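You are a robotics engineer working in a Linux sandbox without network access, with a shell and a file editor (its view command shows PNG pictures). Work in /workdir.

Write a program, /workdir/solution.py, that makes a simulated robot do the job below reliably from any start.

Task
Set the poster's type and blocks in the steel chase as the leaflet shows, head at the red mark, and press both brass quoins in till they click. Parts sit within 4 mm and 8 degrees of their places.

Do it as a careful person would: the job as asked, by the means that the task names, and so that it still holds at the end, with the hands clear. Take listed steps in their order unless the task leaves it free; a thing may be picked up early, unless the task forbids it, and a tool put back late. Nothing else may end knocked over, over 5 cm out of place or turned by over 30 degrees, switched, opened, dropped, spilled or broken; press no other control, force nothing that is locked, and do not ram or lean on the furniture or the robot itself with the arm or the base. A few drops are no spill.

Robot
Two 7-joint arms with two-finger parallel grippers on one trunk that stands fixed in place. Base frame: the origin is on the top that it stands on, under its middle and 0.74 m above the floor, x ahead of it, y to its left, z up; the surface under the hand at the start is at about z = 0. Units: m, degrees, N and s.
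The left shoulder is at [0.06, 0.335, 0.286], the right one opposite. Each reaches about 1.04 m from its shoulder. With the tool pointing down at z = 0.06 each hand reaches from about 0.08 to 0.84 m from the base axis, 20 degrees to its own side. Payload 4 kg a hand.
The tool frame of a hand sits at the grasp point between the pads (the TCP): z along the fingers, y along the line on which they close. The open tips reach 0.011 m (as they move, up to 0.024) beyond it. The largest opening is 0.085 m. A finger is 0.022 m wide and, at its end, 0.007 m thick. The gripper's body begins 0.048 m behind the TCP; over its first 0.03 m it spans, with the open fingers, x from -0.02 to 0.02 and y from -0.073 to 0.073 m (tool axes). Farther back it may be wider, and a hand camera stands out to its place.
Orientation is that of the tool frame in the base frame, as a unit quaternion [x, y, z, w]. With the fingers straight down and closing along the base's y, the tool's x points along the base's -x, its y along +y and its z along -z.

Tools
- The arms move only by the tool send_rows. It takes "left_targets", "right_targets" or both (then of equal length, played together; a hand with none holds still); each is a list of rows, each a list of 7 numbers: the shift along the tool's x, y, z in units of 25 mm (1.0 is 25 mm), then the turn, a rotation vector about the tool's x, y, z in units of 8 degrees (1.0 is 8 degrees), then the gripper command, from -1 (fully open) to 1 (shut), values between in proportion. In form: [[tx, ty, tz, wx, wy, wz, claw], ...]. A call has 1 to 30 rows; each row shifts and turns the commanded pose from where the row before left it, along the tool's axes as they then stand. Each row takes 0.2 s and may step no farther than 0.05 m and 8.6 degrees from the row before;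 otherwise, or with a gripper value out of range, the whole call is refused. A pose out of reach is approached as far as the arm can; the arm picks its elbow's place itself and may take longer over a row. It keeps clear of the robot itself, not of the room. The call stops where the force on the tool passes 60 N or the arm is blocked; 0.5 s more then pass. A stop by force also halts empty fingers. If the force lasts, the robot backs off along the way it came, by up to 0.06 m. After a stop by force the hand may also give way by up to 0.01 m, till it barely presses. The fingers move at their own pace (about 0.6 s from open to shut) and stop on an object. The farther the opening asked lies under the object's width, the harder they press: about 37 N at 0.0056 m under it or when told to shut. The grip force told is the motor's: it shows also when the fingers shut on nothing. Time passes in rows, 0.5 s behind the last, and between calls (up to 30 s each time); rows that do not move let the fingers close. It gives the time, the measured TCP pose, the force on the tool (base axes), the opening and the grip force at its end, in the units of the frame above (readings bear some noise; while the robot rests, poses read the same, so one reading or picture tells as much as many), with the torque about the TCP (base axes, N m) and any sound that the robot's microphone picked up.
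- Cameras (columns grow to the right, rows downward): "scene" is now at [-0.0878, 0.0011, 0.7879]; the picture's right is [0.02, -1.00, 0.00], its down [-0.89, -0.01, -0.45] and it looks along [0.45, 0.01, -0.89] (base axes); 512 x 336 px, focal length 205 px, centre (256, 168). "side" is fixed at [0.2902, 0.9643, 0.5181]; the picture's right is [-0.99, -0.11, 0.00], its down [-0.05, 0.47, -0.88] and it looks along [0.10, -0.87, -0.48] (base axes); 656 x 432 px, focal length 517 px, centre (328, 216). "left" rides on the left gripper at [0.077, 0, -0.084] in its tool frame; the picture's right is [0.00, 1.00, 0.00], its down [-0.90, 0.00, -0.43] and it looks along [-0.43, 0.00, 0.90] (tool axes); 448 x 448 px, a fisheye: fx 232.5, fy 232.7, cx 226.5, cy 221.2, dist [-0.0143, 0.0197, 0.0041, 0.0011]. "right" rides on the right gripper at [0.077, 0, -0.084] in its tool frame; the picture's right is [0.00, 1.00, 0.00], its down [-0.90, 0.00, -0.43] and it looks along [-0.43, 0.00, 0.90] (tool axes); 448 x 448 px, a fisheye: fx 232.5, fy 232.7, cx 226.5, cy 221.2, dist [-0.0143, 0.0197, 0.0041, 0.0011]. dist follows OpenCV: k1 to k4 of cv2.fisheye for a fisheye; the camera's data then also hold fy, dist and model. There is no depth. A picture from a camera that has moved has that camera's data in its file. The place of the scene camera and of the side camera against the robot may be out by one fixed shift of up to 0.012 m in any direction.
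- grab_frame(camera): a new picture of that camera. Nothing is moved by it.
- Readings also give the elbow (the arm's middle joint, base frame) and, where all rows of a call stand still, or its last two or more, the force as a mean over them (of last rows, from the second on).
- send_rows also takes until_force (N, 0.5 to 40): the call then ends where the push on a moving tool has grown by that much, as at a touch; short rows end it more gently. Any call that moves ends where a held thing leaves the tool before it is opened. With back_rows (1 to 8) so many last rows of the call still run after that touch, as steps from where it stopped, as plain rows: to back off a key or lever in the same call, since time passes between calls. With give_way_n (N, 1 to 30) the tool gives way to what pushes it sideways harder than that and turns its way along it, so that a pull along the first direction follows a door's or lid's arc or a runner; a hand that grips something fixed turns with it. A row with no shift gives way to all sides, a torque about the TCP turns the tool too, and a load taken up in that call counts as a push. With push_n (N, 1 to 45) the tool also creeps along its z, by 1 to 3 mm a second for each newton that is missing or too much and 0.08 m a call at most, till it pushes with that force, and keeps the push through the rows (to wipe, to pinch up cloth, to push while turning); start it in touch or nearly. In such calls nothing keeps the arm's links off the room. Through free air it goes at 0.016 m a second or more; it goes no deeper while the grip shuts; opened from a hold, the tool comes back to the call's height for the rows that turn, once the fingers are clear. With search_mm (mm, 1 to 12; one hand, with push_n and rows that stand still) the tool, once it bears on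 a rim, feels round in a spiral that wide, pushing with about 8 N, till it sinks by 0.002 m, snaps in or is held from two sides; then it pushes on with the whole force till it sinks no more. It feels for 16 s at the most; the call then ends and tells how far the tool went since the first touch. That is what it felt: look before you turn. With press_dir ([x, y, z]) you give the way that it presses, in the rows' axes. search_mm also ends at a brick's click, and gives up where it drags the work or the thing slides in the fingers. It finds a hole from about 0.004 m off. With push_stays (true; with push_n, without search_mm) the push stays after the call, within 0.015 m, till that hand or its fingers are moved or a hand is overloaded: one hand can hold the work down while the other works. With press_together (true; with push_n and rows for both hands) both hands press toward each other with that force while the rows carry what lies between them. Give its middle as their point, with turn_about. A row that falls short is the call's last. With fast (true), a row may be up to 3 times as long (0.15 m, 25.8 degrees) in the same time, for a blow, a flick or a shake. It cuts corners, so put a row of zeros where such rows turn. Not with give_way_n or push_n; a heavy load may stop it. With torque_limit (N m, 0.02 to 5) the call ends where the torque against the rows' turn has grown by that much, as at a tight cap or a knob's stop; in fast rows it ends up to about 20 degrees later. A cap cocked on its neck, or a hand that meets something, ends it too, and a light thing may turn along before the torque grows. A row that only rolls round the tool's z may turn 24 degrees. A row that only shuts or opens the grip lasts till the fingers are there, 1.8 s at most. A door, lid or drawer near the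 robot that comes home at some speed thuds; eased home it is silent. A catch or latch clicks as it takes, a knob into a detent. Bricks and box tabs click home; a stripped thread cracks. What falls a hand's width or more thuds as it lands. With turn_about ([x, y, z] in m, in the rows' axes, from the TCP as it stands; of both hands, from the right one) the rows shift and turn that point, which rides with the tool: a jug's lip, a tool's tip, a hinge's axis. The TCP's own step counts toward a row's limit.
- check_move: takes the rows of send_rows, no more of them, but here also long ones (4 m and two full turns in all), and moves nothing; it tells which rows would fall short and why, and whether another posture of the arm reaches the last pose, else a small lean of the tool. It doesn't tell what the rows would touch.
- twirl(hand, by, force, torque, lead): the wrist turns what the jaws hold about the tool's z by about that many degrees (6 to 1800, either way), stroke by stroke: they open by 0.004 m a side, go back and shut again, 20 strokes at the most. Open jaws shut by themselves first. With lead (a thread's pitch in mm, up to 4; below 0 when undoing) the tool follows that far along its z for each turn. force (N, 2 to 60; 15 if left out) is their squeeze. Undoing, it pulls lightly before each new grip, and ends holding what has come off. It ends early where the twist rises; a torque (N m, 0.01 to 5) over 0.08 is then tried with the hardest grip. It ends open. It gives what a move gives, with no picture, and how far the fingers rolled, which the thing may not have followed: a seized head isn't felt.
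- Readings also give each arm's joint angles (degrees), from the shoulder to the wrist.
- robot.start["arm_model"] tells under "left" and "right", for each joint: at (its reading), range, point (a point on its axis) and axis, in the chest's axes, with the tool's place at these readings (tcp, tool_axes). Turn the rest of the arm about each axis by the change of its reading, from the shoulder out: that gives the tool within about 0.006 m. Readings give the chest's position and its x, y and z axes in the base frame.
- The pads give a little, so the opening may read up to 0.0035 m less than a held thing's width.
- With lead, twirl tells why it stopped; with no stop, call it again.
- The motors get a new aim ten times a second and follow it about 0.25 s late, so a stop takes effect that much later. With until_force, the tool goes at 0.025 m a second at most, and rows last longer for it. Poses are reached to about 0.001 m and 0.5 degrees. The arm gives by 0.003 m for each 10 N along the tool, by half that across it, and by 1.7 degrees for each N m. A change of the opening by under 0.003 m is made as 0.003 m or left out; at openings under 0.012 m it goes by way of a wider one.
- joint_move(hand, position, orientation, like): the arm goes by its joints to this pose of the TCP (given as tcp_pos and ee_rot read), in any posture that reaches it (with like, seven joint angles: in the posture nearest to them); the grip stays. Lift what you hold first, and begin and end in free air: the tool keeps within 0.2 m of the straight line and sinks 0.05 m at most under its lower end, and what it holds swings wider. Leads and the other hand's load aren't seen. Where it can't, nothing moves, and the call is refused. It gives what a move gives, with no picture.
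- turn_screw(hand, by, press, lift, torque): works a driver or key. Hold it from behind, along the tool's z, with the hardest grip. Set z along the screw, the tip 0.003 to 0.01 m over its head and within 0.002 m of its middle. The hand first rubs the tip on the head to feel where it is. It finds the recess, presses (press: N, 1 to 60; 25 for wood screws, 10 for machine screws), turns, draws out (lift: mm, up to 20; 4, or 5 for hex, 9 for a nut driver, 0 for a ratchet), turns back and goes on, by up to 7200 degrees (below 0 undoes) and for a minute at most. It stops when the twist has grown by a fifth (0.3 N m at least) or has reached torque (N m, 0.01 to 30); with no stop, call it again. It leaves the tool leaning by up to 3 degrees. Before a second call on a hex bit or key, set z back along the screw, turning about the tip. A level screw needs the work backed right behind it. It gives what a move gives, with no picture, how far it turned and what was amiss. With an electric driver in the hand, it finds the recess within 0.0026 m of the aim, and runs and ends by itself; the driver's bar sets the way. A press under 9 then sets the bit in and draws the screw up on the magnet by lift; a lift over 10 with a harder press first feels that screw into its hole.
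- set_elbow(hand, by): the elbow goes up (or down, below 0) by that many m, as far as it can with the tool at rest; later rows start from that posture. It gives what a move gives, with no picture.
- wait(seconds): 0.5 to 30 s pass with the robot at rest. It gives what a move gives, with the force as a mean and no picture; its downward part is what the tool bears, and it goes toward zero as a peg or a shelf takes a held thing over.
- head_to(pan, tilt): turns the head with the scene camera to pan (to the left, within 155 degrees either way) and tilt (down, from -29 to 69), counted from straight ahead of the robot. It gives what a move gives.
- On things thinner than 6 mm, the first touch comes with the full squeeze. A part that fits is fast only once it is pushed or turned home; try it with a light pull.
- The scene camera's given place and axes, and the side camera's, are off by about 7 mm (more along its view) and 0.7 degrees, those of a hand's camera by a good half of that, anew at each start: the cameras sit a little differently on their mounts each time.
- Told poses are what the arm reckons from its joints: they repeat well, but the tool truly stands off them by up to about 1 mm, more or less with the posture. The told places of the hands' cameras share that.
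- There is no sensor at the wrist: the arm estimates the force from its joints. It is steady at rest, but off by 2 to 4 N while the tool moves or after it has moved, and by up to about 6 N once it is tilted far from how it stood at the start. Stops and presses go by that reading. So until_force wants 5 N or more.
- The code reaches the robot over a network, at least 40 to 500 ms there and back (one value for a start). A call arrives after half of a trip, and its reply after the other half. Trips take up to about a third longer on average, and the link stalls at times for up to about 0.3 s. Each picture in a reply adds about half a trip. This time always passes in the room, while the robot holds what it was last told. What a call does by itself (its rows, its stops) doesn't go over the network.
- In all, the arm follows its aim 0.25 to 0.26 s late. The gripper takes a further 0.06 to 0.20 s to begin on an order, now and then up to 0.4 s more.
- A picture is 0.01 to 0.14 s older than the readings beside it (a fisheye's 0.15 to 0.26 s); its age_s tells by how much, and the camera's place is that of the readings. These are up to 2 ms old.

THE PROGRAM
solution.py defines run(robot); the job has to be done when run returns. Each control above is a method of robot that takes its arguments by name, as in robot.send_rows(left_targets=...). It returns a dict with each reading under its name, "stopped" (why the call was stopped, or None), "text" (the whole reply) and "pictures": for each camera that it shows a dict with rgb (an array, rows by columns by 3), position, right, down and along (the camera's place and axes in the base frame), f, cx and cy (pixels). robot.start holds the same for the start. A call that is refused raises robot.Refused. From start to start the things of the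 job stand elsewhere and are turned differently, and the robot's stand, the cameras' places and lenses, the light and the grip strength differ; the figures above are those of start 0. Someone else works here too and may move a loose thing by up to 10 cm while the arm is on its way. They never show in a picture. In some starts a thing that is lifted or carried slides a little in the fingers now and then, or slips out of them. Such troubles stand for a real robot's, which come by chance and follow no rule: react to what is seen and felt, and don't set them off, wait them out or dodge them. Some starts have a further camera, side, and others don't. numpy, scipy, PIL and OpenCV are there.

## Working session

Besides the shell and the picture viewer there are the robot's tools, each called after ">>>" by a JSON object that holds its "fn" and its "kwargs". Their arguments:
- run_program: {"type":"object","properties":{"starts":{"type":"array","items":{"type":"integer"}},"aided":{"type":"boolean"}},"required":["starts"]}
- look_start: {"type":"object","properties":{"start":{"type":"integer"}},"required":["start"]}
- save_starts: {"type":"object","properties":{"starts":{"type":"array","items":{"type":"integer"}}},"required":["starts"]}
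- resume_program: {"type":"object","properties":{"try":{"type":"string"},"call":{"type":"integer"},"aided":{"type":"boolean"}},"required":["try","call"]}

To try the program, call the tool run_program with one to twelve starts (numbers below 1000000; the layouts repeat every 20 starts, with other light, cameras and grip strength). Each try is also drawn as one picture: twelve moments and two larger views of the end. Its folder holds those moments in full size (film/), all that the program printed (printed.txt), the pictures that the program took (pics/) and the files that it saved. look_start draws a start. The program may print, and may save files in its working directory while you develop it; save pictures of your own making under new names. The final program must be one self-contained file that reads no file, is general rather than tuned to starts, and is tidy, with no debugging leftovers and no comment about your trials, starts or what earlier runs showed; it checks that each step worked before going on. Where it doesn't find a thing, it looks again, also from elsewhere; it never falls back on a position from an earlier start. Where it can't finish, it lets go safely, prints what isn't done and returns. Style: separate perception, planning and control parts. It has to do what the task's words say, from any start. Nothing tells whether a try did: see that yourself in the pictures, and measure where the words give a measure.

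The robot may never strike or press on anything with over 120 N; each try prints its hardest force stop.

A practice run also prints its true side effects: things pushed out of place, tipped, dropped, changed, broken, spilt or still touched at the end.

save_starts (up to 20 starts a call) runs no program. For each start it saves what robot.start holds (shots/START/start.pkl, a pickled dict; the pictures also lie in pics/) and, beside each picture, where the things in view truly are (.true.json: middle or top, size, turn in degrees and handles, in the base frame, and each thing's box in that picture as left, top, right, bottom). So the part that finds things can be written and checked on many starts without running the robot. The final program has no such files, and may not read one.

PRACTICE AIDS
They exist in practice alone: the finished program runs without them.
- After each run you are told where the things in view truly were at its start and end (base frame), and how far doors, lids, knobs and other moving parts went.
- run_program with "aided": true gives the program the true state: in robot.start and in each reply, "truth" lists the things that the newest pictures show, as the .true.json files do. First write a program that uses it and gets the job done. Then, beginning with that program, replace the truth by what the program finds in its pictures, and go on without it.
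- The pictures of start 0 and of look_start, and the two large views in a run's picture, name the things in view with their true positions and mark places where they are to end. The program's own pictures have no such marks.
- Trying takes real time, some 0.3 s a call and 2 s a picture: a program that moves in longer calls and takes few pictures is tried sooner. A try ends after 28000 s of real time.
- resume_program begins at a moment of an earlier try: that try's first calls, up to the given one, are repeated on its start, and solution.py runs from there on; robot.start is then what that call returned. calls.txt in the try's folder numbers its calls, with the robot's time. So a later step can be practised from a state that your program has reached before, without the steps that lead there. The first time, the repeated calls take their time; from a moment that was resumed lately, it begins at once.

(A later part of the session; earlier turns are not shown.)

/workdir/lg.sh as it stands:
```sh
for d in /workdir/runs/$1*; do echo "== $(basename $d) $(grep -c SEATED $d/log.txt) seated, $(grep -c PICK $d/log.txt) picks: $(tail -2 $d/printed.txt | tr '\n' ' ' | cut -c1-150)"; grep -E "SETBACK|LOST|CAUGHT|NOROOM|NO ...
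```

>>> {"fn": "run_program", "kwargs": {"starts": [91,93,94,95,96,98,99]}}

```text
start 91: the program ran to its end; ended at 884 s after 588 calls; force stops 0; side effects: none; picture: runs/024_start91/film.png
truly, at the start (base frame, m): steel chase middle [0.37, -0.12, 0.014], turned -90.0 degrees; wood letter p middle [0.387, 0.092, 0.018], turned 49.0 degrees; wood letter r middle [0.32, 0.107, 0.018], turned 64.0 degrees; wood letter i middle [0.351, 0.252, 0.018], turned -43.0 degrees; wood letter n middle [0.485, 0.078, 0.018], turned -173.0 degrees; wood letter t middle [0.487, 0.341, 0.015], turned 137.0 degrees; long spacing stick middle [0.501, -0.34, 0.013], turned 76.0 degrees; fern picture block middle [0.218, -0.278, 0.018], turned 2.0 degrees; short spacing stick middle [0.252, -0.547, 0.013], turned 176.0 degrees; fish picture block middle [0.243, -0.412, 0.018], turned 172.0 degrees; long spacing stick middle [0.422, -0.33, 0.013], turned -92.0 degrees; star ornament middle [0.559, 0.149, 0.012], turned -137.0 degrees; wood letter s middle [0.296, 0.036, 0.018], turned -161.0 degrees; wood letter a middle [0.476, 0.015, 0.018], turned -27.0 degrees; wood letter l middle [0.37, 0.03, 0.018], turned -93.0 degrees; wood letter e middle [0.411, 0.159, 0.018], turned 9.0 degrees
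truly, at the end (base frame, m): steel chase middle [0.37, -0.12, 0.014], turned -90.0 degrees; wood letter p middle [0.448, -0.184, 0.022], turned -90.0 degrees; wood letter r middle [0.448, -0.149, 0.022], turned -90.0 degrees; wood letter i middle [0.448, -0.122, 0.022], turned -90.0 degrees; wood letter n middle [0.448, -0.093, 0.022], turned 90.0 degrees; wood letter t middle [0.448, -0.056, 0.022], turned -90.0 degrees; long spacing stick middle [0.421, -0.12, 0.017], turned 90.0 degrees; fern picture block middle [0.387, -0.163, 0.022], turned -90.0 degrees; short spacing stick middle [0.387, -0.119, 0.017], turned -90.0 degrees; fish picture block middle [0.387, -0.076, 0.022], turned -90.0 degrees; long spacing stick middle [0.353, -0.12, 0.017], turned -90.0 degrees; star ornament middle [0.326, -0.189, 0.022], turned -91.0 degrees; wood letter s middle [0.326, -0.163, 0.022], turned 90.0 degrees; wood letter a middle [0.326, -0.131, 0.022], turned -90.0 degrees; wood letter l middle [0.326, -0.1, 0.022], turned -90.0 degrees; wood letter e middle [0.326, -0.074, 0.022], turned -90.0 degrees
The forme is set and both quoins have clicked.

start 93: the program ran to its end; ended at 1105 s after 682 calls; force stops 0; side effects: none; picture: runs/024_start93/film.png
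truly, at the start (base frame, m): steel chase middle [0.37, 0.03, 0.014], turned -90.0 degrees; wood letter p middle [0.37, 0.255, 0.018], turned -84.0 degrees; wood letter r middle [0.207, 0.201, 0.016], turned -41.0 degrees; wood letter i middle [0.293, 0.364, 0.018], turned -169.0 degrees; wood letter n middle [0.465, 0.255, 0.018], turned -97.0 degrees; wood letter t middle [0.443, 0.386, 0.018], turned 93.0 degrees; long spacing stick middle [0.491, -0.156, 0.013], turned 68.0 degrees; fern picture block middle [0.231, -0.158, 0.018], turned -134.0 degrees; short spacing stick middle [0.289, -0.403, 0.013], turned 19.0 degrees; fish picture block middle [0.222, -0.256, 0.018], turned 10.0 degrees; long spacing stick middle [0.422, -0.18, 0.013], turned -92.0 degrees; star ornament middle [0.539, 0.346, 0.012], turned -7.0 degrees; wood letter s middle [0.297, 0.165, 0.018], turned -166.0 degrees; wood letter a middle [0.465, 0.18, 0.018], turned -86.0 degrees; wood letter l middle [0.37, 0.18, 0.018], turned -93.0 degrees; wood letter e middle [0.37, 0.33, 0.018], turned -99.0 degrees
truly, at the end (base frame, m): steel chase middle [0.37, 0.03, 0.014], turned -90.0 degrees; wood letter p middle [0.449, -0.032, 0.022], turned -90.0 degrees; wood letter r middle [0.449, 0.002, 0.022], turned -90.0 degrees; wood letter i middle [0.449, 0.029, 0.022], turned 90.0 degrees; wood letter n middle [0.449, 0.058, 0.022], turned -90.0 degrees; wood letter t middle [0.449, 0.094, 0.022], turned -90.0 degrees; long spacing stick middle [0.422, 0.031, 0.017], turned 90.0 degrees; fern picture block middle [0.388, -0.013, 0.022], turned -90.0 degrees; short spacing stick middle [0.388, 0.031, 0.017], turned 90.0 degrees; fish picture block middle [0.388, 0.075, 0.022], turned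 -90.0 degrees; long spacing stick middle [0.354, 0.031, 0.017], turned -90.0 degrees; star ornament middle [0.326, 0.1, 0.022], turned -90.0 degrees; wood letter s middle [0.326, -0.012, 0.022], turned -90.0 degrees; wood letter a middle [0.327, 0.02, 0.022], turned -90.0 degrees; wood letter l middle [0.327, 0.051, 0.022], turned -90.0 degrees; wood letter e middle [0.326, 0.076, 0.022], turned -90.0 degrees
The forme is set and both quoins have clicked.

start 94: the program ran to its end; ended at 1141 s after 627 calls; force stops 0; side effects: none; picture: runs/024_start94/film.png
truly, at the start (base frame, m): steel chase middle [0.32, 0.03, 0.014], turned -90.0 degrees; wood letter p middle [0.37, 0.242, 0.018], turned 5.0 degrees; wood letter r middle [0.259, 0.237, 0.018], turned -50.0 degrees; wood letter i middle [0.186, 0.384, 0.018], turned -9.0 degrees; wood letter n middle [0.446, 0.242, 0.018], turned -179.0 degrees; wood letter t middle [0.446, 0.474, 0.017], turned -32.0 degrees; long spacing stick middle [0.43, -0.18, 0.013], turned -89.0 degrees; fern picture block middle [0.247, -0.164, 0.018], turned -162.0 degrees; short spacing stick middle [0.298, -0.426, 0.011], turned -5.0 degrees; fish picture block middle [0.217, -0.283, 0.018], turned -2.0 degrees; long spacing stick middle [0.372, -0.18, 0.013], turned -92.0 degrees; star ornament middle [0.515, 0.456, 0.012], turned -29.0 degrees; wood letter s middle [0.073, 0.182, 0.012], turned -29.0 degrees; wood letter a middle [0.415, 0.18, 0.018], turned -86.0 degrees; wood letter l middle [0.315, 0.16, 0.018], turned 150.0 degrees; wood letter e middle [0.339, 0.366, 0.018], turned -76.0 degrees
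truly, at the end (base frame, m): steel chase middle [0.32, 0.03, 0.014], turned -90.0 degrees; wood letter p middle [0.398, -0.032, 0.022], turned -90.0 degrees; wood letter r middle [0.398, 0.002, 0.022], turned -90.0 degrees; wood letter i middle [0.398, 0.029, 0.022], turned -90.0 degrees; wood letter n middle [0.398, 0.058, 0.022], turned 90.0 degrees; wood letter t middle [0.398, 0.094, 0.022], turned -90.0 degrees; long spacing stick middle [0.371, 0.031, 0.017], turned -90.0 degrees; fern picture block middle [0.337, -0.013, 0.022], turned -90.0 degrees; short spacing stick middle [0.337, 0.031, 0.017], turned 90.0 degrees; fish picture block middle [0.337, 0.075, 0.022], turned -90.0 degrees; long spacing stick middle [0.249, 0.031, 0.017], turned -90.0 degrees; star ornament middle [0.276, 0.1, 0.022], turned -90.0 degrees; wood letter s middle [0.276, -0.013, 0.022], turned 90.0 degrees; wood letter a middle [0.276, 0.02, 0.022], turned -90.0 degrees; wood letter l middle [0.276, 0.051, 0.022], turned -90.0 degrees; wood letter e middle [0.276, 0.076, 0.022], turned -90.0 degrees
The forme is set and both quoins have clicked.

start 95: the program ran to its end; ended at 1125 s after 735 calls; force stops 1, the hardest at 60 N; side effects: none; picture: runs/024_start95/film.png
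truly, at the start (base frame, m): steel chase middle [0.37, 0.03, 0.014], turned -90.0 degrees; wood letter p middle [0.37, 0.255, 0.018], turned -84.0 degrees; wood letter r middle [0.093, 0.182, 0.012], turned -128.0 degrees; wood letter i middle [0.225, 0.406, 0.018], turned -28.0 degrees; wood letter n middle [0.465, 0.255, 0.018], turned -97.0 degrees; wood letter t middle [0.432, 0.479, 0.016], turned -156.0 degrees; long spacing stick middle [0.507, -0.17, 0.013], turned 78.0 degrees; fern picture block middle [0.23, -0.136, 0.018], turned 129.0 degrees; short spacing stick middle [0.274, -0.412, 0.013], turned 16.0 degrees; fish picture block middle [0.229, -0.231, 0.018], turned 162.0 degrees; long spacing stick middle [0.422, -0.18, 0.013], turned -92.0 degrees; star ornament middle [0.545, 0.439, 0.011], turned -12.0 degrees; wood letter s middle [0.21, 0.196, 0.015], turned -170.0 degrees; wood letter a middle [0.428, 0.201, 0.018], turned 94.0 degrees; wood letter l middle [0.37, 0.18, 0.018], turned -93.0 degrees; wood letter e middle [0.407, 0.349, 0.018], turned 168.0 degrees
truly, at the end (base frame, m): steel chase middle [0.37, 0.031, 0.014], turned -90.0 degrees; wood letter p middle [0.449, -0.032, 0.022], turned -90.0 degrees; wood letter r middle [0.449, 0.002, 0.022], turned -90.0 degrees; wood letter i middle [0.449, 0.029, 0.022], turned -90.0 degrees; wood letter n middle [0.449, 0.058, 0.022], turned -90.0 degrees; wood letter t middle [0.449, 0.094, 0.022], turned -90.0 degrees; long spacing stick middle [0.422, 0.031, 0.017], turned 90.0 degrees; fern picture block middle [0.388, -0.013, 0.022], turned -90.0 degrees; short spacing stick middle [0.388, 0.032, 0.017], turned -90.0 degrees; fish picture block middle [0.388, 0.075, 0.022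], turned -90.0 degrees; long spacing stick middle [0.3, 0.032, 0.017], turned -90.0 degrees; star ornament middle [0.327, -0.037, 0.022], turned 90.0 degrees; wood letter s middle [0.327, -0.012, 0.022], turned -90.0 degrees; wood letter a middle [0.327, 0.02, 0.022], turned -90.0 degrees; wood letter l middle [0.327, 0.051, 0.022], turned -90.0 degrees; wood letter e middle [0.327, 0.077, 0.022], turned -90.0 degrees
The forme is set and both quoins have clicked.

start 96: the program ran to its end; ended at 991 s after 596 calls; force stops 0; side effects: none; picture: runs/024_start96/film.png
truly, at the start (base frame, m): steel chase middle [0.37, -0.02, 0.014], turned -90.0 degrees; wood letter p middle [0.37, 0.205, 0.018], turned -84.0 degrees; wood letter r middle [0.172, 0.224, 0.012], turned -171.0 degrees; wood letter i middle [0.204, 0.308, 0.01], turned -175.0 degrees; wood letter n middle [0.431, 0.203, 0.018], turned -30.0 degrees; wood letter t middle [0.487, 0.338, 0.018], turned 126.0 degrees; long spacing stick middle [0.511, -0.165, 0.013], turned 88.0 degrees; fern picture block middle [0.24, -0.216, 0.018], turned -18.0 degrees; short spacing stick middle [0.383, -0.388, 0.013], turned -113.0 degrees; fish picture block middle [0.296, -0.348, 0.018], turned -38.0 degrees; long spacing stick middle [0.422, -0.23, 0.013], turned -92.0 degrees; star ornament middle [0.407, 0.339, 0.018], turned -125.0 degrees; wood letter s middle [0.166, 0.155, 0.012], turned -54.0 degrees; wood letter a middle [0.465, 0.13, 0.018], turned -86.0 degrees; wood letter l middle [0.387, 0.116, 0.018], turned -42.0 degrees; wood letter e middle [0.37, 0.28, 0.018], turned -99.0 degrees
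truly, at the end (base frame, m): steel chase middle [0.37, -0.02, 0.014], turned -90.0 degrees; wood letter p middle [0.449, -0.082, 0.022], turned -90.0 degrees; wood letter r middle [0.449, -0.048, 0.022], turned -90.0 degrees; wood letter i middle [0.449, -0.021, 0.022], turned 90.0 degrees; wood letter n middle [0.449, 0.008, 0.022], turned -90.0 degrees; wood letter t middle [0.449, 0.044, 0.022], turned -90.0 degrees; long spacing stick middle [0.422, -0.019, 0.017], turned 90.0 degrees; fern picture block middle [0.388, -0.064, 0.022], turned -90.0 degrees; short spacing stick middle [0.388, -0.019, 0.017], turned 90.0 degrees; fish picture block middle [0.388, 0.025, 0.022], turned -90.0 degrees; long spacing stick middle [0.299, -0.02, 0.017], turned -90.0 degrees; star ornament middle [0.326, -0.089, 0.022], turned 90.0 degrees; wood letter s middle [0.326, -0.063, 0.022], turned -90.0 degrees; wood letter a middle [0.327, -0.03, 0.022], turned -90.0 degrees; wood letter l middle [0.326, 0.001, 0.022], turned -90.0 degrees; wood letter e middle [0.327, 0.026, 0.022], turned -90.0 degrees
The forme is set and both quoins have clicked.

start 98: the program ran to its end; ended at 939 s after 577 calls; force stops 0; side effects: none; picture: runs/024_start98/film.png
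truly, at the start (base frame, m): steel chase middle [0.37, -0.12, 0.014], turned -90.0 degrees; wood letter p middle [0.405, 0.085, 0.018], turned 41.0 degrees; wood letter r middle [0.122, 0.021, 0.012], turned 164.0 degrees; wood letter i middle [0.271, 0.236, 0.018], turned 151.0 degrees; wood letter n middle [0.465, 0.105, 0.018], turned -97.0 degrees; wood letter t middle [0.467, 0.298, 0.018], turned 110.0 degrees; long spacing stick middle [0.48, -0.33, 0.013], turned -89.0 degrees; fern picture block middle [0.235, -0.28, 0.018], turned 104.0 degrees; short spacing stick middle [0.508, -0.563, 0.012], turned 126.0 degrees; fish picture block middle [0.294, -0.417, 0.018], turned -101.0 degrees; long spacing stick middle [0.425, -0.342, 0.013], turned 82.0 degrees; star ornament middle [0.392, 0.331, 0.016], turned 21.0 degrees; wood letter s middle [0.275, 0.03, 0.018], turned -83.0 degrees; wood letter a middle [0.482, 0.034, 0.018], turned -59.0 degrees; wood letter l middle [0.37, 0.03, 0.018], turned -93.0 degrees; wood letter e middle [0.37, 0.18, 0.018], turned -99.0 degrees
truly, at the end (base frame, m): steel chase middle [0.37, -0.119, 0.014], turned -90.0 degrees; wood letter p middle [0.449, -0.182, 0.022], turned -90.0 degrees; wood letter r middle [0.449, -0.148, 0.022], turned -90.0 degrees; wood letter i middle [0.449, -0.121, 0.022], turned 90.0 degrees; wood letter n middle [0.449, -0.092, 0.022], turned -90.0 degrees; wood letter t middle [0.449, -0.056, 0.022], turned -90.0 degrees; long spacing stick middle [0.422, -0.119, 0.017], turned -90.0 degrees; fern picture block middle [0.388, -0.162, 0.022], turned -90.0 degrees; short spacing stick middle [0.388, -0.118, 0.017], turned -90.0 degrees; fish picture block middle [0.388, -0.075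, 0.022], turned -90.0 degrees; long spacing stick middle [0.354, -0.12, 0.017], turned 90.0 degrees; star ornament middle [0.326, -0.188, 0.022], turned -90.0 degrees; wood letter s middle [0.327, -0.162, 0.022], turned -90.0 degrees; wood letter a middle [0.327, -0.13, 0.022], turned -90.0 degrees; wood letter l middle [0.327, -0.099, 0.022], turned -90.0 degrees; wood letter e middle [0.327, -0.073, 0.022], turned -90.0 degrees
The forme is set and both quoins have clicked.

start 99: the program ran to its end; ended at 1180 s after 759 calls; force stops 0; side effects: none; picture: runs/024_start99/film.png
truly, at the start (base frame, m): steel chase middle [0.37, 0.03, 0.014], turned -90.0 degrees; wood letter p middle [0.392, 0.24, 0.018], turned 13.0 degrees; wood letter r middle [0.309, 0.263, 0.018], turned -30.0 degrees; wood letter i middle [0.067, 0.212, 0.012], turned 151.0 degrees; wood letter n middle [0.465, 0.255, 0.018], turned -97.0 degrees; wood letter t middle [0.468, 0.46, 0.018], turned 39.0 degrees; long spacing stick middle [0.48, -0.18, 0.013], turned -89.0 degrees; fern picture block middle [0.289, -0.124, 0.018], turned -57.0 degrees; short spacing stick middle [0.211, -0.34, 0.011], turned -57.0 degrees; fish picture block middle [0.222, -0.253, 0.018], turned 98.0 degrees; long spacing stick middle [0.422, -0.18, 0.013], turned -92.0 degrees; star ornament middle [0.455, 0.353, 0.018], turned -57.0 degrees; wood letter s middle [0.297, 0.199, 0.018], turned -110.0 degrees; wood letter a middle [0.475, 0.183, 0.018], turned -71.0 degrees; wood letter l middle [0.388, 0.178, 0.018], turned 156.0 degrees; wood letter e middle [0.393, 0.369, 0.018], turned 26.0 degrees
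truly, at the end (base frame, m): steel chase middle [0.37, 0.03, 0.014], turned -90.0 degrees; wood letter p middle [0.449, -0.033, 0.022], turned -90.0 degrees; wood letter r middle [0.449, 0.001, 0.022], turned -90.0 degrees; wood letter i middle [0.449, 0.028, 0.022], turned -90.0 degrees; wood letter n middle [0.449, 0.057, 0.022], turned -90.0 degrees; wood letter t middle [0.449, 0.093, 0.022], turned -90.0 degrees; long spacing stick middle [0.299, 0.03, 0.017], turned -90.0 degrees; fern picture block middle [0.388, -0.014, 0.022], turned -90.0 degrees; short spacing stick middle [0.388, 0.031, 0.017], turned -90.0 degrees; fish picture block middle [0.387, 0.075, 0.022], turned -90.0 degrees; long spacing stick middle [0.354, 0.03, 0.017], turned -90.0 degrees; star ornament middle [0.326, 0.1, 0.022], turned -90.0 degrees; wood letter s middle [0.327, -0.013, 0.022], turned -90.0 degrees; wood letter a middle [0.327, 0.02, 0.022], turned -90.0 degrees; wood letter l middle [0.326, 0.05, 0.022], turned -90.0 degrees; wood letter e middle [0.326, 0.076, 0.022], turned -90.0 degrees
The forme is set and both quoins have clicked.
```

```bash
cd /workdir && cp -r src bak/src_024 && sh lg.sh 024 14 130
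```

```text
== 024_start91 19 seated, 23 picks: The forme is set and both quoins have clicked. 
24 UNTWIST # 6 [-31.0, 3.0, 4.0, 97.0, -0.0, 80.0, -85.0] [-35.0, 3.0, 0.0, 97.0, 0.0, 80.0, -85.0]
730   push 1 from [0.8, -1.5, -0.2, 0.1, 0.1, -1.3]
764   check left hand would fall short: row 12, 13, 14, 15, 16, 17 (row 12: joint 4 at its end (1 is at the shoulder); short by 0.
836 REROUTED # 553 inf [456.0, -299.0, 15.0]
== 024_start93 19 seated, 28 picks: The forme is set and both quoins have clicked. 
278   push 1 from [-0.5, -1.2, -0.5, 0.0, -0.3, -0.2]
539 SETBACK # 328 stopped in row 10 (left hand): the held thing left the tool; the commanded pose is now the
644 SETBACK # 388 stopped in row 9 (left hand): the held thing left the tool; the commanded pose is now the 
918   push 1 from [0.8, -1.4, -0.4, 0.2, -0.1, 0.6]
976 SETBACK # 602 stopped in row 6 (right hand): the held thing left the tool; the commanded pose is now the
== 024_start94 19 seated, 24 picks: The forme is set and both quoins have clicked. 
405   recheck v 45 fish block ('LOST', [0.01, 0.01])
487 UNTWIST # 263 [-28.0, 3.0, 8.0, 97.0, -0.0, 80.0, -84.0] [-35.0, 3.0, 0.0, 97.0, 0.0, 80.0, -85.0]
508 REROUTED # 272 inf [434.0, 260.0, 23.0]
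538 UNTWIST # 285 [-30.0, 3.0, 6.0, 97.0, -0.0, 80.0, -84.0] [-35.0, 3.0, 0.0, 97.0, 0.0, 80.0, -85.0]
545   recheck v 56 short stick ('LOST', [0.26, 0.51])
993 REROUTED # 547 75.1 [206.0, -114.0, 14.0]
== 024_start95 19 seated, 29 picks: The forme is set and both quoins have clicked. 
98   recheck v 19 letter T ('LOST', [0.01, 0.01])
273 UNTWIST # 174 [-44.0, 4.0, -8.0, 97.0, 0.0, 80.0, -84.0] [-35.0, 3.0, 0.0, 97.0, 0.0, 80.0, -85.0]
415 REROUTED # 266 inf [316.0, -115.0, 22.0]
429   recheck v 56 short stick ('LOST', [0.53, 0.49])
830 DRAG # 541 star ornament
990 SETBACK # 645 stopped in row 4 (left hand): the held thing left the tool; the commanded pose is now the 
== 024_start96 19 seated, 24 picks: The forme is set and both quoins have clicked. 
14 UNTWIST # 3 [-42.0, 3.0, -6.0, 98.0, 0.0, 80.0, -84.0] [-35.0, 3.0, 0.0, 97.0, 0.0, 80.0, -85.0]
789   push 1 from [2.8, -0.9, -0.4, 0.0, 0.1, 0.3]
== 024_start98 19 seated, 23 picks: The forme is set and both quoins have clicked. 
== 024_start99 19 seated, 27 picks: The forme is set and both quoins have clicked. 
190 REROUTED # 117 51.4 [490.0, 440.0, 17.0]
705 SETBACK # 457 stopped in row 14 (left hand): the held thing left the tool; the commanded pose is now the
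754 DRAG # 490 star ornament
813 DRAG # 527 star ornament
854 DRAG # 552 star ornament
895 DRAG # 578 star ornament
977   recheck v 122 long stick ('LOST', [0.02, 0.52])
1014 SETBACK # 655 stopped in row 1 (right hand): the held thing left the tool; the commanded pose is now the
1064   check left hand would fall short: row 16, 17, 18, 19, 20, 21, 22, 23, 24, 25 (row 16: joint 4 at its end (1 is at the shoul
1127 SETBACK # 720 stopped in row 4 (right hand): the held thing left the tool; the commanded pose is now the
```

```bash
cd /workdir && grep -nE "force|60" runs/024_start95/log.txt | grep -E "#.*(stopped|force)" | grep -v "grew\|grown" | cut -c1-220 | head; grep -n "stopped" runs/024_start95/log.txt | cut -c20-120 | sed 's/[0-9.]\+/N/g' | sort | uniq -c; echo; awk '$1>=690 && $1<=945' runs/024_start99/log.txt | cut -c1-190
```

```text
321:1098   # 715 send_rows stopped in row 5 (right hand): the force on the tool passed its limit at 60 N (the readings are from after the stop); th 
      1 N stopped in row N (left hand): the held thing left the tool; the commanded pose is now the 
      1 d_rows stopped in row N (left hand): the held thing left the tool; the commanded pose is now the meas
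      1 nd_rows stopped in row N (right hand): the force on the tool passed its limit at N N (the readings a

695   recheck v 84 star ornament (0.92, [0.3, -0.3, -0.1, 0.1, -0.1, -0.6])
695 PICK # 453 star ornament left cost 14.9 at [577.0, 325.0, 10.0] lean 0.0 roll -112.0 goal False
699   creep [0.2, 0.4, -0.0] F [-0.0, 1.0, -0.0]
701   width 0.0 err [0.1, 0.6, -0.4, 0.1, 0.1, -0.4]
705   # 457 send_rows stopped in row 14 (left hand): the held thing left the tool; the commanded pose is now the measured one 
705 SETBACK # 457 stopped in row 14 (left hand): the held thing left the tool; the commanded pose is now the
714 find v 87 1 of 1 [('star ornament', 0.8, [495.0, 207.0, 16.0], -0.0)]
721   recheck v 88 star ornament (0.82, [0.0, 0.1, 0.7, -0.8, 0.1, -0.1])
721 PICK # 471 star ornament left cost 58.1 at [495.0, 207.0, 17.0] lean 0.0 roll -2.0 goal [489.0, 264.0, 17.0]
725   creep [-0.1, 1.2, -0.5] F [-2.0, 1.0, -2.0]
726   width 3.2 err [0.1, 1.2, -0.7, 0.0, 0.1, -0.2]
728   inhand v 89 (0.98, [1.1, -0.1, -1.4, 0.1, -0.0, -1.2])
732   creep [-0.1, -0.1, -0.2] F [2.0, 0.0, -0.0]
738   recheck v 90 star ornament (0.82, [0.2, -0.3, -0.1, 179.7, 0.0, -0.2])
745   recheck v 91 star ornament (0.82, [0.0, 0.1, -0.4, -179.5, -0.4, 1.3])
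748   elbow 0.086
754   recheck v 92 star ornament (0.81, [0.2, -0.1, -0.6, 179.4, -0.0, -0.9])
754 DRAG # 490 star ornament
761   creep [-0.1, 0.1, -0.3] F [-0.0, 0.0, 0.0]
767   press 7 [477.0, 242.4, 51.1] F [-0.0, 2.0, 2.0] False
775 find v 95 1 of 1 [('star ornament', 0.75, [477.0, 243.0, 17.0], -0.0)]
781   recheck v 96 star ornament (0.84, [0.0, 0.3, -0.1, -0.5, 0.2, 0.2])
781 PICK # 509 star ornament left cost 57.0 at [477.0, 243.0, 17.0] lean 0.0 roll 27.0 goal [460.0, 206.0, 17.0]
785   creep [-0.3, -0.1, -0.1] F [2.0, 2.0, -0.0]
786   width 3.2 err [-0.1, -0.1, -0.1, -0.1, 0.0, 0.1]
788   inhand v 97 (0.96, [0.6, 0.4, -1.1, -0.0, -0.0, -0.7])
791   creep [-0.5, 0.6, 0.9] F [0.0, 1.0, -2.0]
798   recheck v 98 star ornament (0.81, [0.2, -1.9, -0.2, -179.8, -0.2, 0.7])
806   recheck v 99 star ornament (0.79, [-0.0, -0.2, -0.8, 179.9, 0.2, -1.3])
813   recheck v 100 star ornament (0.82, [0.2, -0.1, -0.8, 179.9, 0.2, -1.0])
813 DRAG # 527 star ornament
819   creep [0.3, 0.3, -0.2] F [-1.0, 1.0, -0.0]
826   press 7 [447.6, 182.8, 51.1] F [1.0, 1.0, 0.0] False
834 find v 103 1 of 1 [('star ornament', 0.77, [447.0, 183.0, 16.0], -0.0)]
840   recheck v 104 star ornament (0.82, [0.1, -0.3, -0.4, -179.9, -0.2, 0.7])
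847   recheck v 105 star ornament (0.82, [0.0, -0.3, -1.0, -179.8, 0.1, 0.9])
854   recheck v 106 star ornament (0.81, [0.2, -0.4, -0.4, -179.6, -0.1, 0.9])
854 DRAG # 552 star ornament
861   creep [-0.1, 0.1, -0.0] F [-1.0, 1.0, -2.0]
868   press 7 [425.6, 169.7, 51.0] F [2.0, 0.0, 2.0] False
876 find v 109 1 of 1 [('star ornament', 0.8, [426.0, 171.0, 17.0], 0.0)]
882   recheck v 110 star ornament (0.81, [0.1, 0.1, 0.5, 179.5, -0.0, -1.1])
885   elbow 0.073
888   recheck v 111 star ornament (0.8, [0.1, -0.1, 0.0, -179.2, -0.0, 1.4])
895   recheck v 112 star ornament (0.81, [0.1, -0.3, -0.9, 179.0, 0.0, -0.9])
895 DRAG # 578 star ornament
900   elbow 0.064
905   creep [-0.4, -0.2, -0.6] F [-2.0, 0.0, -1.0]
912   press 7 [403.1, 171.7, 51.3] F [2.0, 0.0, 1.0] False
920   chase [370.3, 30.7, 10.5] -89.99 0.91 
920 find v 115 1 of 1 [('star ornament', 0.77, [403.0, 172.0, 16.0], -0.0)]
928   recheck v 116 star ornament (0.82, [0.1, -0.3, 0.3, -0.2, 0.5, -0.0])
928 PICK # 598 star ornament left cost 38.4 at [404.0, 172.0, 16.0] lean 55.0 roll 135.0 goal [401.0, 206.0, 17.0]
931   creep [-0.2, -0.1, 0.7] F [-2.0, 1.0, -2.0]
933   width 0.0 err [-0.2, -0.2, 0.5, 0.1, 0.2, -0.1]
937   inhand v 117 (0.96, [1.1, 0.2, -0.2, 0.0, -0.3, -0.0])
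941   creep [-0.2, 0.4, 0.2] F [-1.0, 1.0, -1.0]
945   recheck v 118 star ornament (0.88, [-0.8, -0.3, -0.1, -0.1, -0.2, -0.4])
945 PICK # 610 star ornament left cost 8.3 at [400.0, 206.0, 16.0] lean 0.0 roll 79.0 goal False
```

```bash
cd /workdir && cat src/d_find.py
```

```text
# ---- Finding the parts ----

# Each material's shades as a line through (red over green, green over blue, brightness), all as
# logarithms and with the board's wood rendered as WOOD.
WOOD = np.array([200, 168, 118], np.float32)
PALETTE = {
    TABLE: [(-0.04, 0.11, -0.8), (-0.05, 0.11, -0.25)],
    PAPER: [(0.03, 0.09, -0.25), (0.04, 0.1, 0.2)],
    BROWN: [(0.27, 0.35, -0.5), (0.31, 0.5, -0.2), (0.39, 0.64, -1.1), (0.28, 0.48, -1.3), (0.25, 0.33, -1.9)],
    INK: [(0.06, 0.04, -0.85), (0.12, 0.1, -1.5), (0.05, 0.04, -2.3), (-0.02, 0.05, -1.3)],
    PALE: [(0.18, 0.37, -0.6), (0.16, 0.33, 0.1), (0.17, 0.34, 0.6), (0.02, 0.25, 0.28)],
    BLUE: [(-0.08, -0.11, -1.2), (-0.05, -0.1, 0.1), (-0.21, -0.33, -0.55), (-0.25, -0.33, -1.6)],
    GREEN: [(-0.17, 0.17, -0.9), (-0.13, 0.15, 0.15), (-0.35, 0.31, -0.5), (-0.39, 0.28, -1.5)],
    BRASS: [(-0.04, 0.3, 0.38), (0.06, 0.52, 0.35), (0.17, 0.54, 0.3), (0.22, 0.8, 0.1), (0.27, 0.88, -0.6),
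            (0.35, 1.1, -1.2)]}
SHADE_SPREAD = np.array([0.035, 0.06, 0.25], np.float32)

# A part and how well it was seen (up to 1); zero marks one that is only expected to lie there.
Sighting = namedtuple("Sighting", "quality shape frame")
CREDIBLE, SURE = 0.64, 0.74


def materials(view):
    """For each pixel, the chance in per cent that it shows each material. Burnt-out colours get the wood's hue."""
    light = cv2.GaussianBlur(view.image, (0, 0), 0.6) / view.camera.wood
    burnt = np.clip((np.minimum.accumulate(view.image, axis=2) - 218) / 16, 0, 1)
    for channel in (1, 0):
        light[..., channel] += burnt[..., channel] * np.maximum(light[..., channel + 1] - light[..., channel], 0)
    red, green, blue = np.moveaxis(np.log((light * WOOD + 10) / (WOOD[1] + 10)), -1, 0)
    shades = np.stack([red - green, green - blue, green], axis=-1) / SHADE_SPREAD
    square, likely = (shades ** 2).sum(2), []
    for line in PALETTE.values():
        line, nearest = np.array(line, np.float32) / SHADE_SPREAD, np.inf
        for start, way in zip(line, np.diff(line, axis=0)):
            along = shades @ way - start @ way
            share = np.clip(along / (way @ way), 0, 1)
            from_start = start @ start - shades @ (2 * start)
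            nearest = np.minimum(nearest, from_start + share * (share * (way @ way) - 2 * along))
        likely.append(np.exp(-np.minimum(square + nearest, 60) / 2))
    total = sum(likely) + 0.004
    return np.stack([100 * each / total for each in likely] + [90 * burnt[..., 1]], axis=-1).round().astype(np.uint8)


def edge_field(image, blur):
    """Thin edges, smoothed to a height of one, as complex numbers whose angle is twice their direction."""
    smooth = cv2.GaussianBlur(image, (0, 0), 0.8)
    level = 4 * (cv2.blur(smooth.mean(2), (5, 5)) + 25)
    across, down = (cv2.Sobel(smooth, cv2.CV_32F, *order) / level[..., None] for order in ((1, 0), (0, 1)))
    doubled = -((across + 1j * down) ** 2).sum(2)
    thin = cv2.Canny((2000 * across).astype(np.int16), (2000 * down).astype(np.int16), 30, 30, L2gradient=True) > 0
    field = thin * np.clip((np.sqrt(np.abs(doubled)) - 0.035) / 0.06, 0, 1) * doubled / (np.abs(doubled) + 1e-9)
    return (ndimage.gaussian_filter(field, blur) * 2.4 * blur).astype(np.complex64)


def picture_edges(view):
    return edge_field(view.image, 1.5)


def likeness(shape, frames, views, others=None):
    """For each pose, how well the pictures show the shape's materials and its edges there (0 to 1 each).

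    What the other boxes hide of the shape at the first pose is left out."""
    (points, normals, material, area), edges = shape.surface(), shape.edges(6)
    everything = np.vstack([points, edges.points, edges.points + edges.along]).T.astype(np.float32)
    first, second = len(points), len(points) + len(edges.points)
    sums, may_glare = np.zeros((4, len(frames))), ~np.isin(material, (BROWN, INK))
    for view in views:
        seen = (inverse(view.frame) @ frames).astype(np.float32)
        columns, rows = view.lens(*(seen[:, :3, :3] @ everything + seen[:, :3, 3:]).transpose(1, 0, 2))
        height, width = view.open.shape
        cells = (np.clip(rows[:, :second] + 0.5, 0, height - 1).astype(int) * width
                 + np.clip(columns[:, :second] + 0.5, 0, width - 1).astype(int))
        shown = view.open.take(cells) / np.linalg.norm(seen[:, :3, 3], axis=1, keepdims=True)
        if others is not None:
            shown[:, :first] *= ~others.hide(apply(frames[0], points + 1.6 * normals), view.eye, 1.5)
        toward = unit(-np.einsum("kij,ki->kj", seen[:, :3, :3], seen[:, :3, 3]))
        weight = np.maximum(toward @ normals.T - 0.15, 0) * area * shown[:, :first]
        own, glare = (materials(view).take(cells[:, :first] * len(MATERIALS) + kind) for kind in (material, GLARE))
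        agreement = np.maximum(own, glare * may_glare) / 100
        faces = (toward @ edges.face.T > 0).astype(int) + (toward @ edges.other_face.T > 0)
        visible = (faces + edges.outer > 1) * shown[:, first:]
        course = columns[:, second:] - columns[:, first:second] - 1j * (rows[:, second:] - rows[:, first:second])
        support = (picture_edges(view).take(cells[:, first:]) * course ** 2).real / (np.abs(course) ** 2 + 1e-6)
        sums += [each.sum(1) for each in (weight * agreement, visible * support, weight, visible)]
    return sums[:2] / (sums[2:] + 1e-3)


def settled(shape, frames, ground):
    """The poses raised or lowered until the shape's lowest corner is at the given height."""
    frames = frames.copy()
    frames[..., 2, 3] = ground - (frames[..., 2, :3] @ shape.bulk.points().reshape(-1, 3).T).min(-1)
    return frames


def climb(shape, frames, views, seed):
    """Improves on the best of the poses by ever smaller random changes."""
    random = np.random.default_rng(seed)
    spread = np.array([2.5, 2.5, 3, *(np.minimum(7, 170 / np.hypot(*np.delete(shape.half, i))) for i in range(3))])
    for scale in (1, 1, 0.7, 0.5, 0.35):
        steps = random.normal(size=(14, len(frames), 6)) * spread * scale
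        changes = np.tile(np.eye(4), (15, len(frames), 1, 1))
        changes[1:, :, :3, 3] = steps[..., :3]
        changes[1:, :, :3, :3] = Rotation.from_rotvec(
            steps[..., 3:].reshape(-1, 3), degrees=True).as_matrix().reshape(14, -1, 3, 3)
        frames = (frames @ changes).reshape(-1, 4, 4)
        frames = frames[np.argsort(-likeness(shape, frames, views).sum(0))[:5]]
    return frames[0]


def figure_match(shape, frame, views):
    """How well the dark parts of the top follow the shape's figure, from -1 to 1; a half if it does not show."""
    points, normals, _, _ = shape.surface()
    points = points[(normals[:, 2] > 0) & (np.abs(points[:, :2]) < 0.85 * shape.half[:2]).all(1)]
    shade, inked = [], []
    for view in views:
        pixels = view.project(apply(frame, points))
        shown = view.shows(pixels)
        if shown.any() and unit(view.eye - frame[:3, 3]) @ frame[:3, 2] > 0.3:
            red = np.log(np.maximum(view.sample(pixels[None])[0, shown, 0], 5))
            shade += list(red.mean() - red)
            inked += list(shape.inked(points[shown]))
    in_shadow = 0.15 * (frame[2, 2] < 0.5)
    return np.corrcoef(shade + [0, 0.1], inked + [1, 0])[0, 1] + in_shadow if shade else 0.5


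def rate(shape, frame, views, others):
    """How well the pictures bear out the shape at this pose. A stick has only its edges to tell it from the board."""
    support, count = edge_support(shape, frame, views, others)
    quality = math.sqrt(support * min(count / 40, 1) * likeness(shape, frame[None], views, others)[0, 0])
    if shape.is_stick:
        quality *= math.sqrt(support)
    if shape.figure:
        quality *= 0.6 + 0.5 * min(figure_match(shape, frame, views), 0.8)
    return Sighting(quality, shape, frame)


def examine(shape, guess, views, others, slack=(3, 3, 3, 6, 6, 6)):
    """Fits the shape near the guess, or turned half round if its figure shows that, and rates the fit."""
    sighting = rate(shape, fit_edges(shape, guess, views, slack, others), views, others)
    if not shape.figure or (shape.relief and guess[2, 2] > 0.5):
        return sighting
    turned = sighting.frame @ turn(180 * np.eye(3)[np.abs(guess[2, :3]).argmax()])
    other = rate(shape, fit_edges(shape, turned, views, slack, others), views, others)
    return other if other.quality > sighting.quality + 0.02 else sighting


def find_again(part, views, others, slack):
    """The part about where it was, lying as it did."""
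    middle, spins = part.frame[:3, 3], np.linspace(-1, 1, 5) * min(7, 300 / max(part.shape.half))
    frames = np.array([shift(*middle + (x, y, 0)) @ turn(spin * Z) @ shift(*-middle) @ part.frame
                       for x, y, spin in itertools.product(range(-8, 9, 2), range(-8, 9, 2), spins)])
    guesses = part.frame, frames[likeness(part.shape, frames, views).sum(0).argmax()]
    return max((examine(part.shape, guess, views, others, slack) for guess in guesses), key=lambda each: each.quality)


def find_in_hand(shape, hold, view):
    """How the part sits between the fingers, where it may have slid or swung; None if it is not made out."""
    flat = np.abs(hold[:3, 1]) > 0.7
    slack = np.concatenate([np.where(flat, 0.5, 1.5), np.where(flat, 3, 0.3)])
    steps = np.array(list(itertools.product(range(-8, 9, 2), range(-4, 11, 2), range(-36, 37, 3))))
    frames = np.array([view.tool @ shift(x, 0, z + 16) @ turn(pitch * Y) @ shift(z=-16) @ inverse(hold)
                       for x, z, pitch in steps])
    slight = (np.abs(steps[:, :2]).sum(1) <= 2) & (steps[:, 2] == 0)
    guesses = [*frames[slight], *frames[np.argsort(-likeness(shape, frames, [view]).sum(0))[:3]]]
    fits = [fit_edges(shape, guess, [view], slack) for guess in guesses]
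    supports = np.array([edge_support(shape, fit, [view])[0] for fit in fits])
    best = np.argmax(supports - [np.dot(apart(fit, view.tool @ inverse(hold)), (0.007, 0.002)) for fit in fits])
    return inverse(fits[best]) @ view.tool if supports[best] > 0.55 else None


def best_views(views, point, count=4):
    """The nearest views that show the point and what lies round it."""
    ring = point + 14 * np.array([X, Y, -X, -Y])
    showing = [view for view in views if view.shows(view.project(ring)).sum() > 2]
    showing.sort(key=lambda view: np.linalg.norm(view.eye - point))
    return [view for view in showing[:count] if np.linalg.norm(view.eye - point) < 460]


def identify(shapes, guess, views, others, ground):
    """Sightings of those of the shapes that might lie about where the guess is, in any posture."""
    lattice, sightings = np.linspace(-6, 6, 4), []
    for rarity in range(3):
        tries = []
        for shape in shapes:
            yaws = (-5, 0, 5) if shape.is_stick else range(0, 360, 15)
            places = np.array([guess @ shift(x, y) @ turn(yaw * Z) for x in lattice for y in lattice for yaw in yaws])
            for posture in shape.postures[rarity]:
                frames = settled(shape, places @ posture, ground)
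                scores = likeness(shape, frames, views).sum(0)
                tries.append((scores.max(), shape, frames[np.argsort(-scores)[:8]]))
        for seed, (_, shape, frames) in enumerate((3 * sorted(tries, key=lambda each: -each[0]))[:4]):
            quality, _, frame = examine(shape, climb(shape, frames, views, seed), views, others)
            afloat = abs(frame[2, 3] - settled(shape, frame, ground)[2, 3])
            sightings.append(Sighting(quality * np.interp(afloat, (9, 20), (1, 0.6)), shape, frame))
        if max(sighting.quality for sighting in sightings) > (SURE if not shapes[0].is_quoin or rarity else 1):
            break
    return sightings


class Plan:
    """Several pictures merged into a map of what shows at one height over the table."""

    CELL = 2

    def __init__(self, views, height):
        self.grid = table_grid(self.CELL, height)
        self.materials = self.edges = self.weight = 0
        for view in views:
            pixels = view.project(self.grid).astype(np.float32)
            steepness = (view.eye[2] - height) / np.linalg.norm(view.eye - self.grid, axis=2)
            weight = (view.shows(pixels) * (steepness > 0.5) * steepness ** 4).astype(np.float32)
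            self.materials += weight[..., None] * cv2.remap(materials(view), pixels, None, cv2.INTER_NEAREST)
            self.edges += weight * edge_field(view.sample(pixels), 1.0)
            self.weight += weight
        self.materials /= 100 * (self.weight[..., None] + 0.02)
        self.edges /= self.weight + 0.02

    def cells(self, points):
        return np.round((points[..., :2] - self.grid[0, 0, :2]) / self.CELL).astype(np.int32)

    def at(self, layer, points):
        cells = np.clip(self.cells(points), 0, np.array(layer.shape) - 1)
        return layer[cells[..., 0], cells[..., 1]]

    def covered(self, boxes, margin):
        mask = np.zeros(self.weight.shape, np.uint8)
        for corners in Boxes(boxes.frames, boxes.halves + margin).points():
            cv2.fillConvexPoly(mask, cv2.convexHull(self.cells(corners)[:, ::-1]), 1)
        return mask > 0

    def rectangles(self, half, kinds, allowed, known):
        """Poses of free-lying rectangles of the given materials, the most convincing first."""
        reach = int(np.hypot(*half) / self.CELL) + 14
        x, y = self.CELL * np.mgrid[-reach:reach + 1, -reach:reach + 1]
        stuff = np.minimum(self.materials[..., kinds].sum(2), 4 * cv2.blur(self.materials[..., kinds[0]], (11, 11)))
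        if PALE not in kinds:
            disc = cv2.getStructuringElement(cv2.MORPH_ELLIPSE, (min(half) + 18,) * 2)
            too_large = cv2.erode(np.uint8(cv2.blur(stuff, (7, 7)) > 0.35), disc)
            allowed = allowed & (cv2.dilate(too_large, disc, iterations=2) == 0)
        ground = np.maximum(self.materials[..., [TABLE, PAPER, PALE]].sum(2),
                            self.covered(Boxes.joined([known, ROBOT_POSTS]), 6))
        best = best_yaw = 0
        for yaw in np.radians(np.arange(0, 180, min(15, 260 / max(half)))):
            local = (x + 1j * y) * np.exp(-1j * yaw)
            beyond = np.abs(local.real) - half[0], np.abs(local.imag) - half[1]
            inside, ring = np.maximum(*beyond) < 0, np.abs(np.maximum(*beyond) - 17) < 3
            ends, sides = (np.maximum(1 - np.abs(a) / self.CELL, 0) * (b < 0) for a, b in (beyond, beyond[::-1]))
            course = (self.edges * np.complex64(np.exp(2j * yaw))).real.copy()
            outlined = np.maximum(cv2.filter2D(course, -1, (ends - sides) / (ends + sides).sum()), 0)
            free = np.clip(2.5 * cv2.filter2D(ground, -1, ring / ring.sum()) - 1, 0, 1)
            filled = cv2.filter2D(stuff, -1, inside / inside.sum())
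            score = allowed * free * filled * (outlined + 0.3 * (PALE not in kinds))
            best, best_yaw = np.maximum(best, score), np.where(score > best, math.degrees(yaw), best_yaw)
        peaks = np.argwhere((best == ndimage.maximum_filter(best, 11)) & (best > 0.12))
        peaks = sorted(map(tuple, peaks), key=lambda peak: -best[peak])
        return [shift(*self.grid[peak]) @ turn(best_yaw[peak] * Z) for peak in peaks[:60]]


# Shapes that look alike from above, with the half size and materials of what shows.
FAMILIES = [((FISH,), (36, 27), [BLUE, GLARE]), ((FERN,), (36, 27), [GREEN, GLARE]),
            ((T, N, I, R, P, E, L, A, S, STAR), (13, 20), [BROWN, INK]), ((QUOIN,), (22, 9), [BRASS, GLARE]),
            ((LONG_STICK,), (79, 7), [PALE]), ((SHORT_STICK,), (7, 27), [PALE]), ((FISH, FERN), (32, 14), [BROWN])]


def find_parts(wanted, views, known, near=None, ground=4.0):
    """Sightings of the wanted shapes, clear of the known boxes and, if given, near a point.

    Where two things might be the same part, the one that shows its face is believed."""
    plan, wanted, found = Plan(views, ground + 17), list(wanted), []
    allowed = True if near is None else level_distance(plan.grid, near) < 150
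    for family, half, kinds in FAMILIES:
        shapes = [shape for shape in family if shape in wanted]
        if not shapes:
            continue
        sightings, misses, standing = [], 0, known.only(known.halves[:, 2] > 3)
        count, taken = sum(shape in family for shape in wanted), plan.covered(standing, 0) & (ground < 12)
        for guess in plan.rectangles(half, kinds, allowed & ~taken, known):
            nearest = best_views(views, guess[:3, 3])
            if count and misses < 5 and len(nearest) > 1 and not taken[tuple(plan.cells(guess[:3, 3]))]:
                here = identify(shapes, guess, nearest, known, ground)
                best = max(here, key=lambda sighting: sighting.quality)
                sightings += [(each.quality + 0.1 * best.frame[2, 2], each) for each in here]
                count, misses = count - (best.quality > SURE), misses + (best.quality < CREDIBLE)
                taken |= plan.covered(best.shape.solid.at(best.frame), 2) & (best.quality > CREDIBLE)
        for _, sighting in sorted(sightings, key=lambda each: -each[0]):
            body = sighting.shape.solid.at(sighting.frame)
            borne = body.gap(known) < 4 or body.points()[..., 2].min() < BOARD_TOP + 9
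            if sighting.quality > CREDIBLE and sighting.shape in wanted and borne and body.gap(known) > -3:
                wanted.remove(sighting.shape)
                found.append(sighting)
                known = Boxes.joined([known, body])
    return found


# ---- What is known of the bench ----

ROBOT_POSTS = Boxes.joined([Boxes.post(0, 0, 55, 0, 800)] + [Boxes.post(60, y, 47, 0, 200) for y in (-335, 335)])
ROBOT_SHOULDERS = Boxes.joined([Boxes.post(60, y, 80, 200, 600) for y in (-335, 335)])
TABLE_TOP = Boxes.spanning(((-500, 1500), (-1500, 1500), (-100, 0)))


def find_board(plan, chase):
    """The pose and half size of the board that the chase lies on."""
    pale = (plan.materials[..., PALE] > 0.5) | plan.covered(CHASE.solid.at(chase), 12)
    patches, _ = ndimage.label(ndimage.binary_opening(ndimage.binary_fill_holes(pale), np.ones((27, 27))))
    wood = plan.grid[patches == patches[tuple(plan.cells(chase[:3, 3]))]]
    middle, _, yaw = cv2.minAreaRect(wood[:, :2].astype(np.float32))
    board = shift(*middle) @ turn((yaw + 90 * round((heading(chase[:3, 0]) - yaw) / 90)) * Z)
    return board, np.abs(apply(inverse(board), wood)).max(0)[:2]


def find_leaflet(plan, far_edge):
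    """The leaflet as a slab that leans back behind the board's far edge."""
    along = np.arange(-420, 420, 2.0)
    covers_table = plan.at(plan.materials[..., TABLE], apply(far_edge, along[:, None] * X + 45 * Y)) < 0.5
    runs, _ = ndimage.label(ndimage.binary_closing(covers_table, np.ones(9)))
    longest = along[runs == np.argmax(np.bincount(runs, covers_table))]
    return Boxes.spanning(((longest[0] - 5, longest[-1] + 5), (0, 150), (0, 330))).at(
        far_edge @ shift(0, 12) @ turn(-30 * X))


def find_wall(plan, far_edge):
    """All that lies beyond where the table is seen to end, as a block."""
    along, beyond = np.arange(-460, 460, 2.0), np.arange(60, 260, 2.0)
    points = apply(far_edge, along[:, None] * X + beyond[:, None, None] * Y)
    table = ((plan.at(plan.materials[..., TABLE], points) > 0.5) & (points[..., 0] < plan.grid[-1, 0, 0])).sum(1)
    end = beyond[np.argmax(np.cumsum(table - 0.6 * np.median(table[:40])))]
    return Boxes.spanning(((-1500, 1500), (end - 20, 900), (0, 1500))).at(far_edge)


class Bench:
    """The chase, the parts and whatever else is in the way, as last seen."""

    def __init__(self, chase, views):
        self.chase, self.loose, self.placed, self.doubted = chase, [], {}, []
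        self.plan = Plan(views, BOARD_TOP)
        self.board, self.board_half = find_board(self.plan, chase)
        x, y = self.board_half
        far_edge = self.board @ shift(0, y)
        standing = Boxes.joined([ROBOT_POSTS, find_leaflet(self.plan, far_edge),
                                 Boxes.spanning(((-x, x), (-y, y), (-50, BOARD_TOP))).at(self.board)])
        self.fixtures = Boxes.joined([TABLE_TOP, ROBOT_SHOULDERS, standing, find_wall(self.plan, far_edge)])
        self.explained = ((self.plan.materials[..., TABLE] > 0.55) | self.plan.covered(standing, 15)
                          | (self.plan.grid[..., 0] < 100))
        self.clutter = None

    def add(self, parts):
        """Takes note of loose parts; what remains unexplained on the table counts as clutter."""
        self.loose += map(self.grounded, parts)
        self.explained |= self.plan.covered(self.things(), 15)
        clutter = cv2.morphologyEx(np.uint8(~self.explained), cv2.MORPH_OPEN, np.ones((15, 15)))
        clutter = cv2.morphologyEx(clutter, cv2.MORPH_CLOSE, np.ones((41, 41))) > 0
        self.clutter = Plan.CELL * (ndimage.distance_transform_edt(clutter) - ndimage.distance_transform_edt(~clutter))

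    def forget(self, *parts):
        gone = set(map(id, parts))
        self.loose = [part for part in self.loose if id(part) not in gone]
        self.placed = {slot: part for slot, part in self.placed.items() if id(part) not in gone}

    def place(self, part, slot):
        self.forget(part)
        self.placed[slot] = part

    def unplace(self, slot):
        self.loose.append(self.placed.pop(slot))
        return self.loose[-1]

    def doubt_last_line(self):
        """Marks the parts of the latest line as unseen, so that they are looked at again."""
        last = max((slot.line for slot in self.placed), default=None)
        self.placed.update({slot: part._replace(quality=0) for slot, part in self.placed.items() if slot.line == last})

    def missing(self):
        """The shapes of the forme that are not known to lie anywhere."""
        shapes = sum(LEAFLET, [])
        for part in [*self.loose, *self.placed.values()]:
            shapes.remove(part.shape)
        return shapes

    def ground_under(self, part, margin):
        """The heights of table, board or chase floor under the part and that far round it."""
        body = part.shape.solid.at(part.frame)
        points = Boxes(body.frames, body.halves + margin).points(5)
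        on_board, in_chase = ((np.abs(apply(inverse(frame), points))[..., :2] < half).all(-1)
                              for frame, half in ((self.board, self.board_half), (self.chase, CHASE.outer)))
        return np.where(in_chase, self.chase[2, 3], BOARD_TOP * on_board)

    def over_chase(self, part):
        return self.ground_under(part, -3).max() > BOARD_TOP

    def grounded(self, part):
        """The part laid flat on even ground, if it is seen to lie nearly so or even lower."""
        ground, up, body = self.ground_under(part, 3), part.frame[2, :3], part.shape.solid
        flat = settled(part.shape, part.frame @ turn(swing(unit(up.round()), up)), ground.max())
        change = np.abs(body.at(flat).points() - body.at(part.frame).points()).max()
        likely = np.ptp(ground) == 0 and np.abs(up).max() > 0.9 and (change < 5 or part.frame[2, 3] < flat[2, 3] + 2)
        return part._replace(frame=flat) if likely else part

    def follow_chase(self, views, held=None, guess=None):
        """Fits the chase afresh and moves what is placed in it along; returns whether it was found."""
        others = [body for body in (self.things() if guess is None else None, held) if body is not None]
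        others, best = Boxes.joined(others) if others else None, (0.5, None)
        for x, y in itertools.product((0, -2.5, 2.5), repeat=2):
            start = (self.chase if guess is None else guess) @ shift(x, y)
            frame = fit_edges(CHASE, start, views, (2, 2, 0.02, 0.002, 0.002, 1), others, (3, 2, 1.5))
            support = edge_support(CHASE, frame, views, others)[0] - 0.04 * bool(x or y)
            best = (support, frame) if support > best[0] else best
            if support > 0.9:
                break
        if best[1] is not None:
            moved, self.chase = best[1] @ inverse(self.chase), best[1]
            self.placed = {slot: part._replace(frame=moved @ part.frame) for slot, part in self.placed.items()}
        return best[1] is not None

    def recheck(self, part, views):
        """Fits the part afresh and returns it as a loose one, or forgets it if it is not about where it was.

        Less is asked of a part that was given up at this place before and has been found there again."""
        self.forget(part)
        upward = np.abs(part.frame[2, :3]) > 0.7
        slack = np.concatenate([np.where(upward, 0.3, 3), np.where(upward, 6, 0.5)])
        again = find_again(part, views, self.things(), slack)
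        if len(views) > 1:
            again = self.grounded(examine(part.shape, again.frame, views, self.things()))
            again = examine(part.shape, again.frame, views, self.things(), slack)
        if again.quality < CREDIBLE - 0.12 * sum(apart(frame, part.frame)[0] < 4 for frame in self.doubted[-3:]):
            self.doubted.append(part.frame)
            return None
        self.loose.append(again)
        return again

    def find_afresh(self, views, near=None):
        """Looks for the loose parts again, round a point if one is given; what the pictures miss is kept."""
        earlier = [part for part in self.loose if near is None or level_distance(part.frame[:3, 3], near) < 125]
        self.forget(*earlier)
        self.add(find_parts(self.missing(), views, self.things(), near))
        for part in earlier:
            if part.shape in self.missing() and part.shape.solid.at(part.frame).gap(self.things()) > -3:
                self.loose.append(part)
                if best_views(views, part.frame[:3, 3]):
                    self.recheck(part, best_views(views, part.frame[:3, 3]))
        for ground in (16, 28):
            if self.missing():
                self.add(find_parts(self.missing(), views, self.things(), near, ground))

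    def things(self, without=None):
        """The chase and the parts as boxes."""
        parts = [part for part in [*self.loose, *self.placed.values()] if part is not without]
        return Boxes.joined([CHASE.bulk.at(self.chase)] + [part.shape.bulk.at(part.frame) for part in parts])

    def obstacles(self, without=None):
        return Boxes.joined([self.things(without), self.fixtures])

    def depth_in_clutter(self, points):
        """How far each point lies within the ground plan of things of unknown height."""
        return self.plan.at(self.clutter, points)
```

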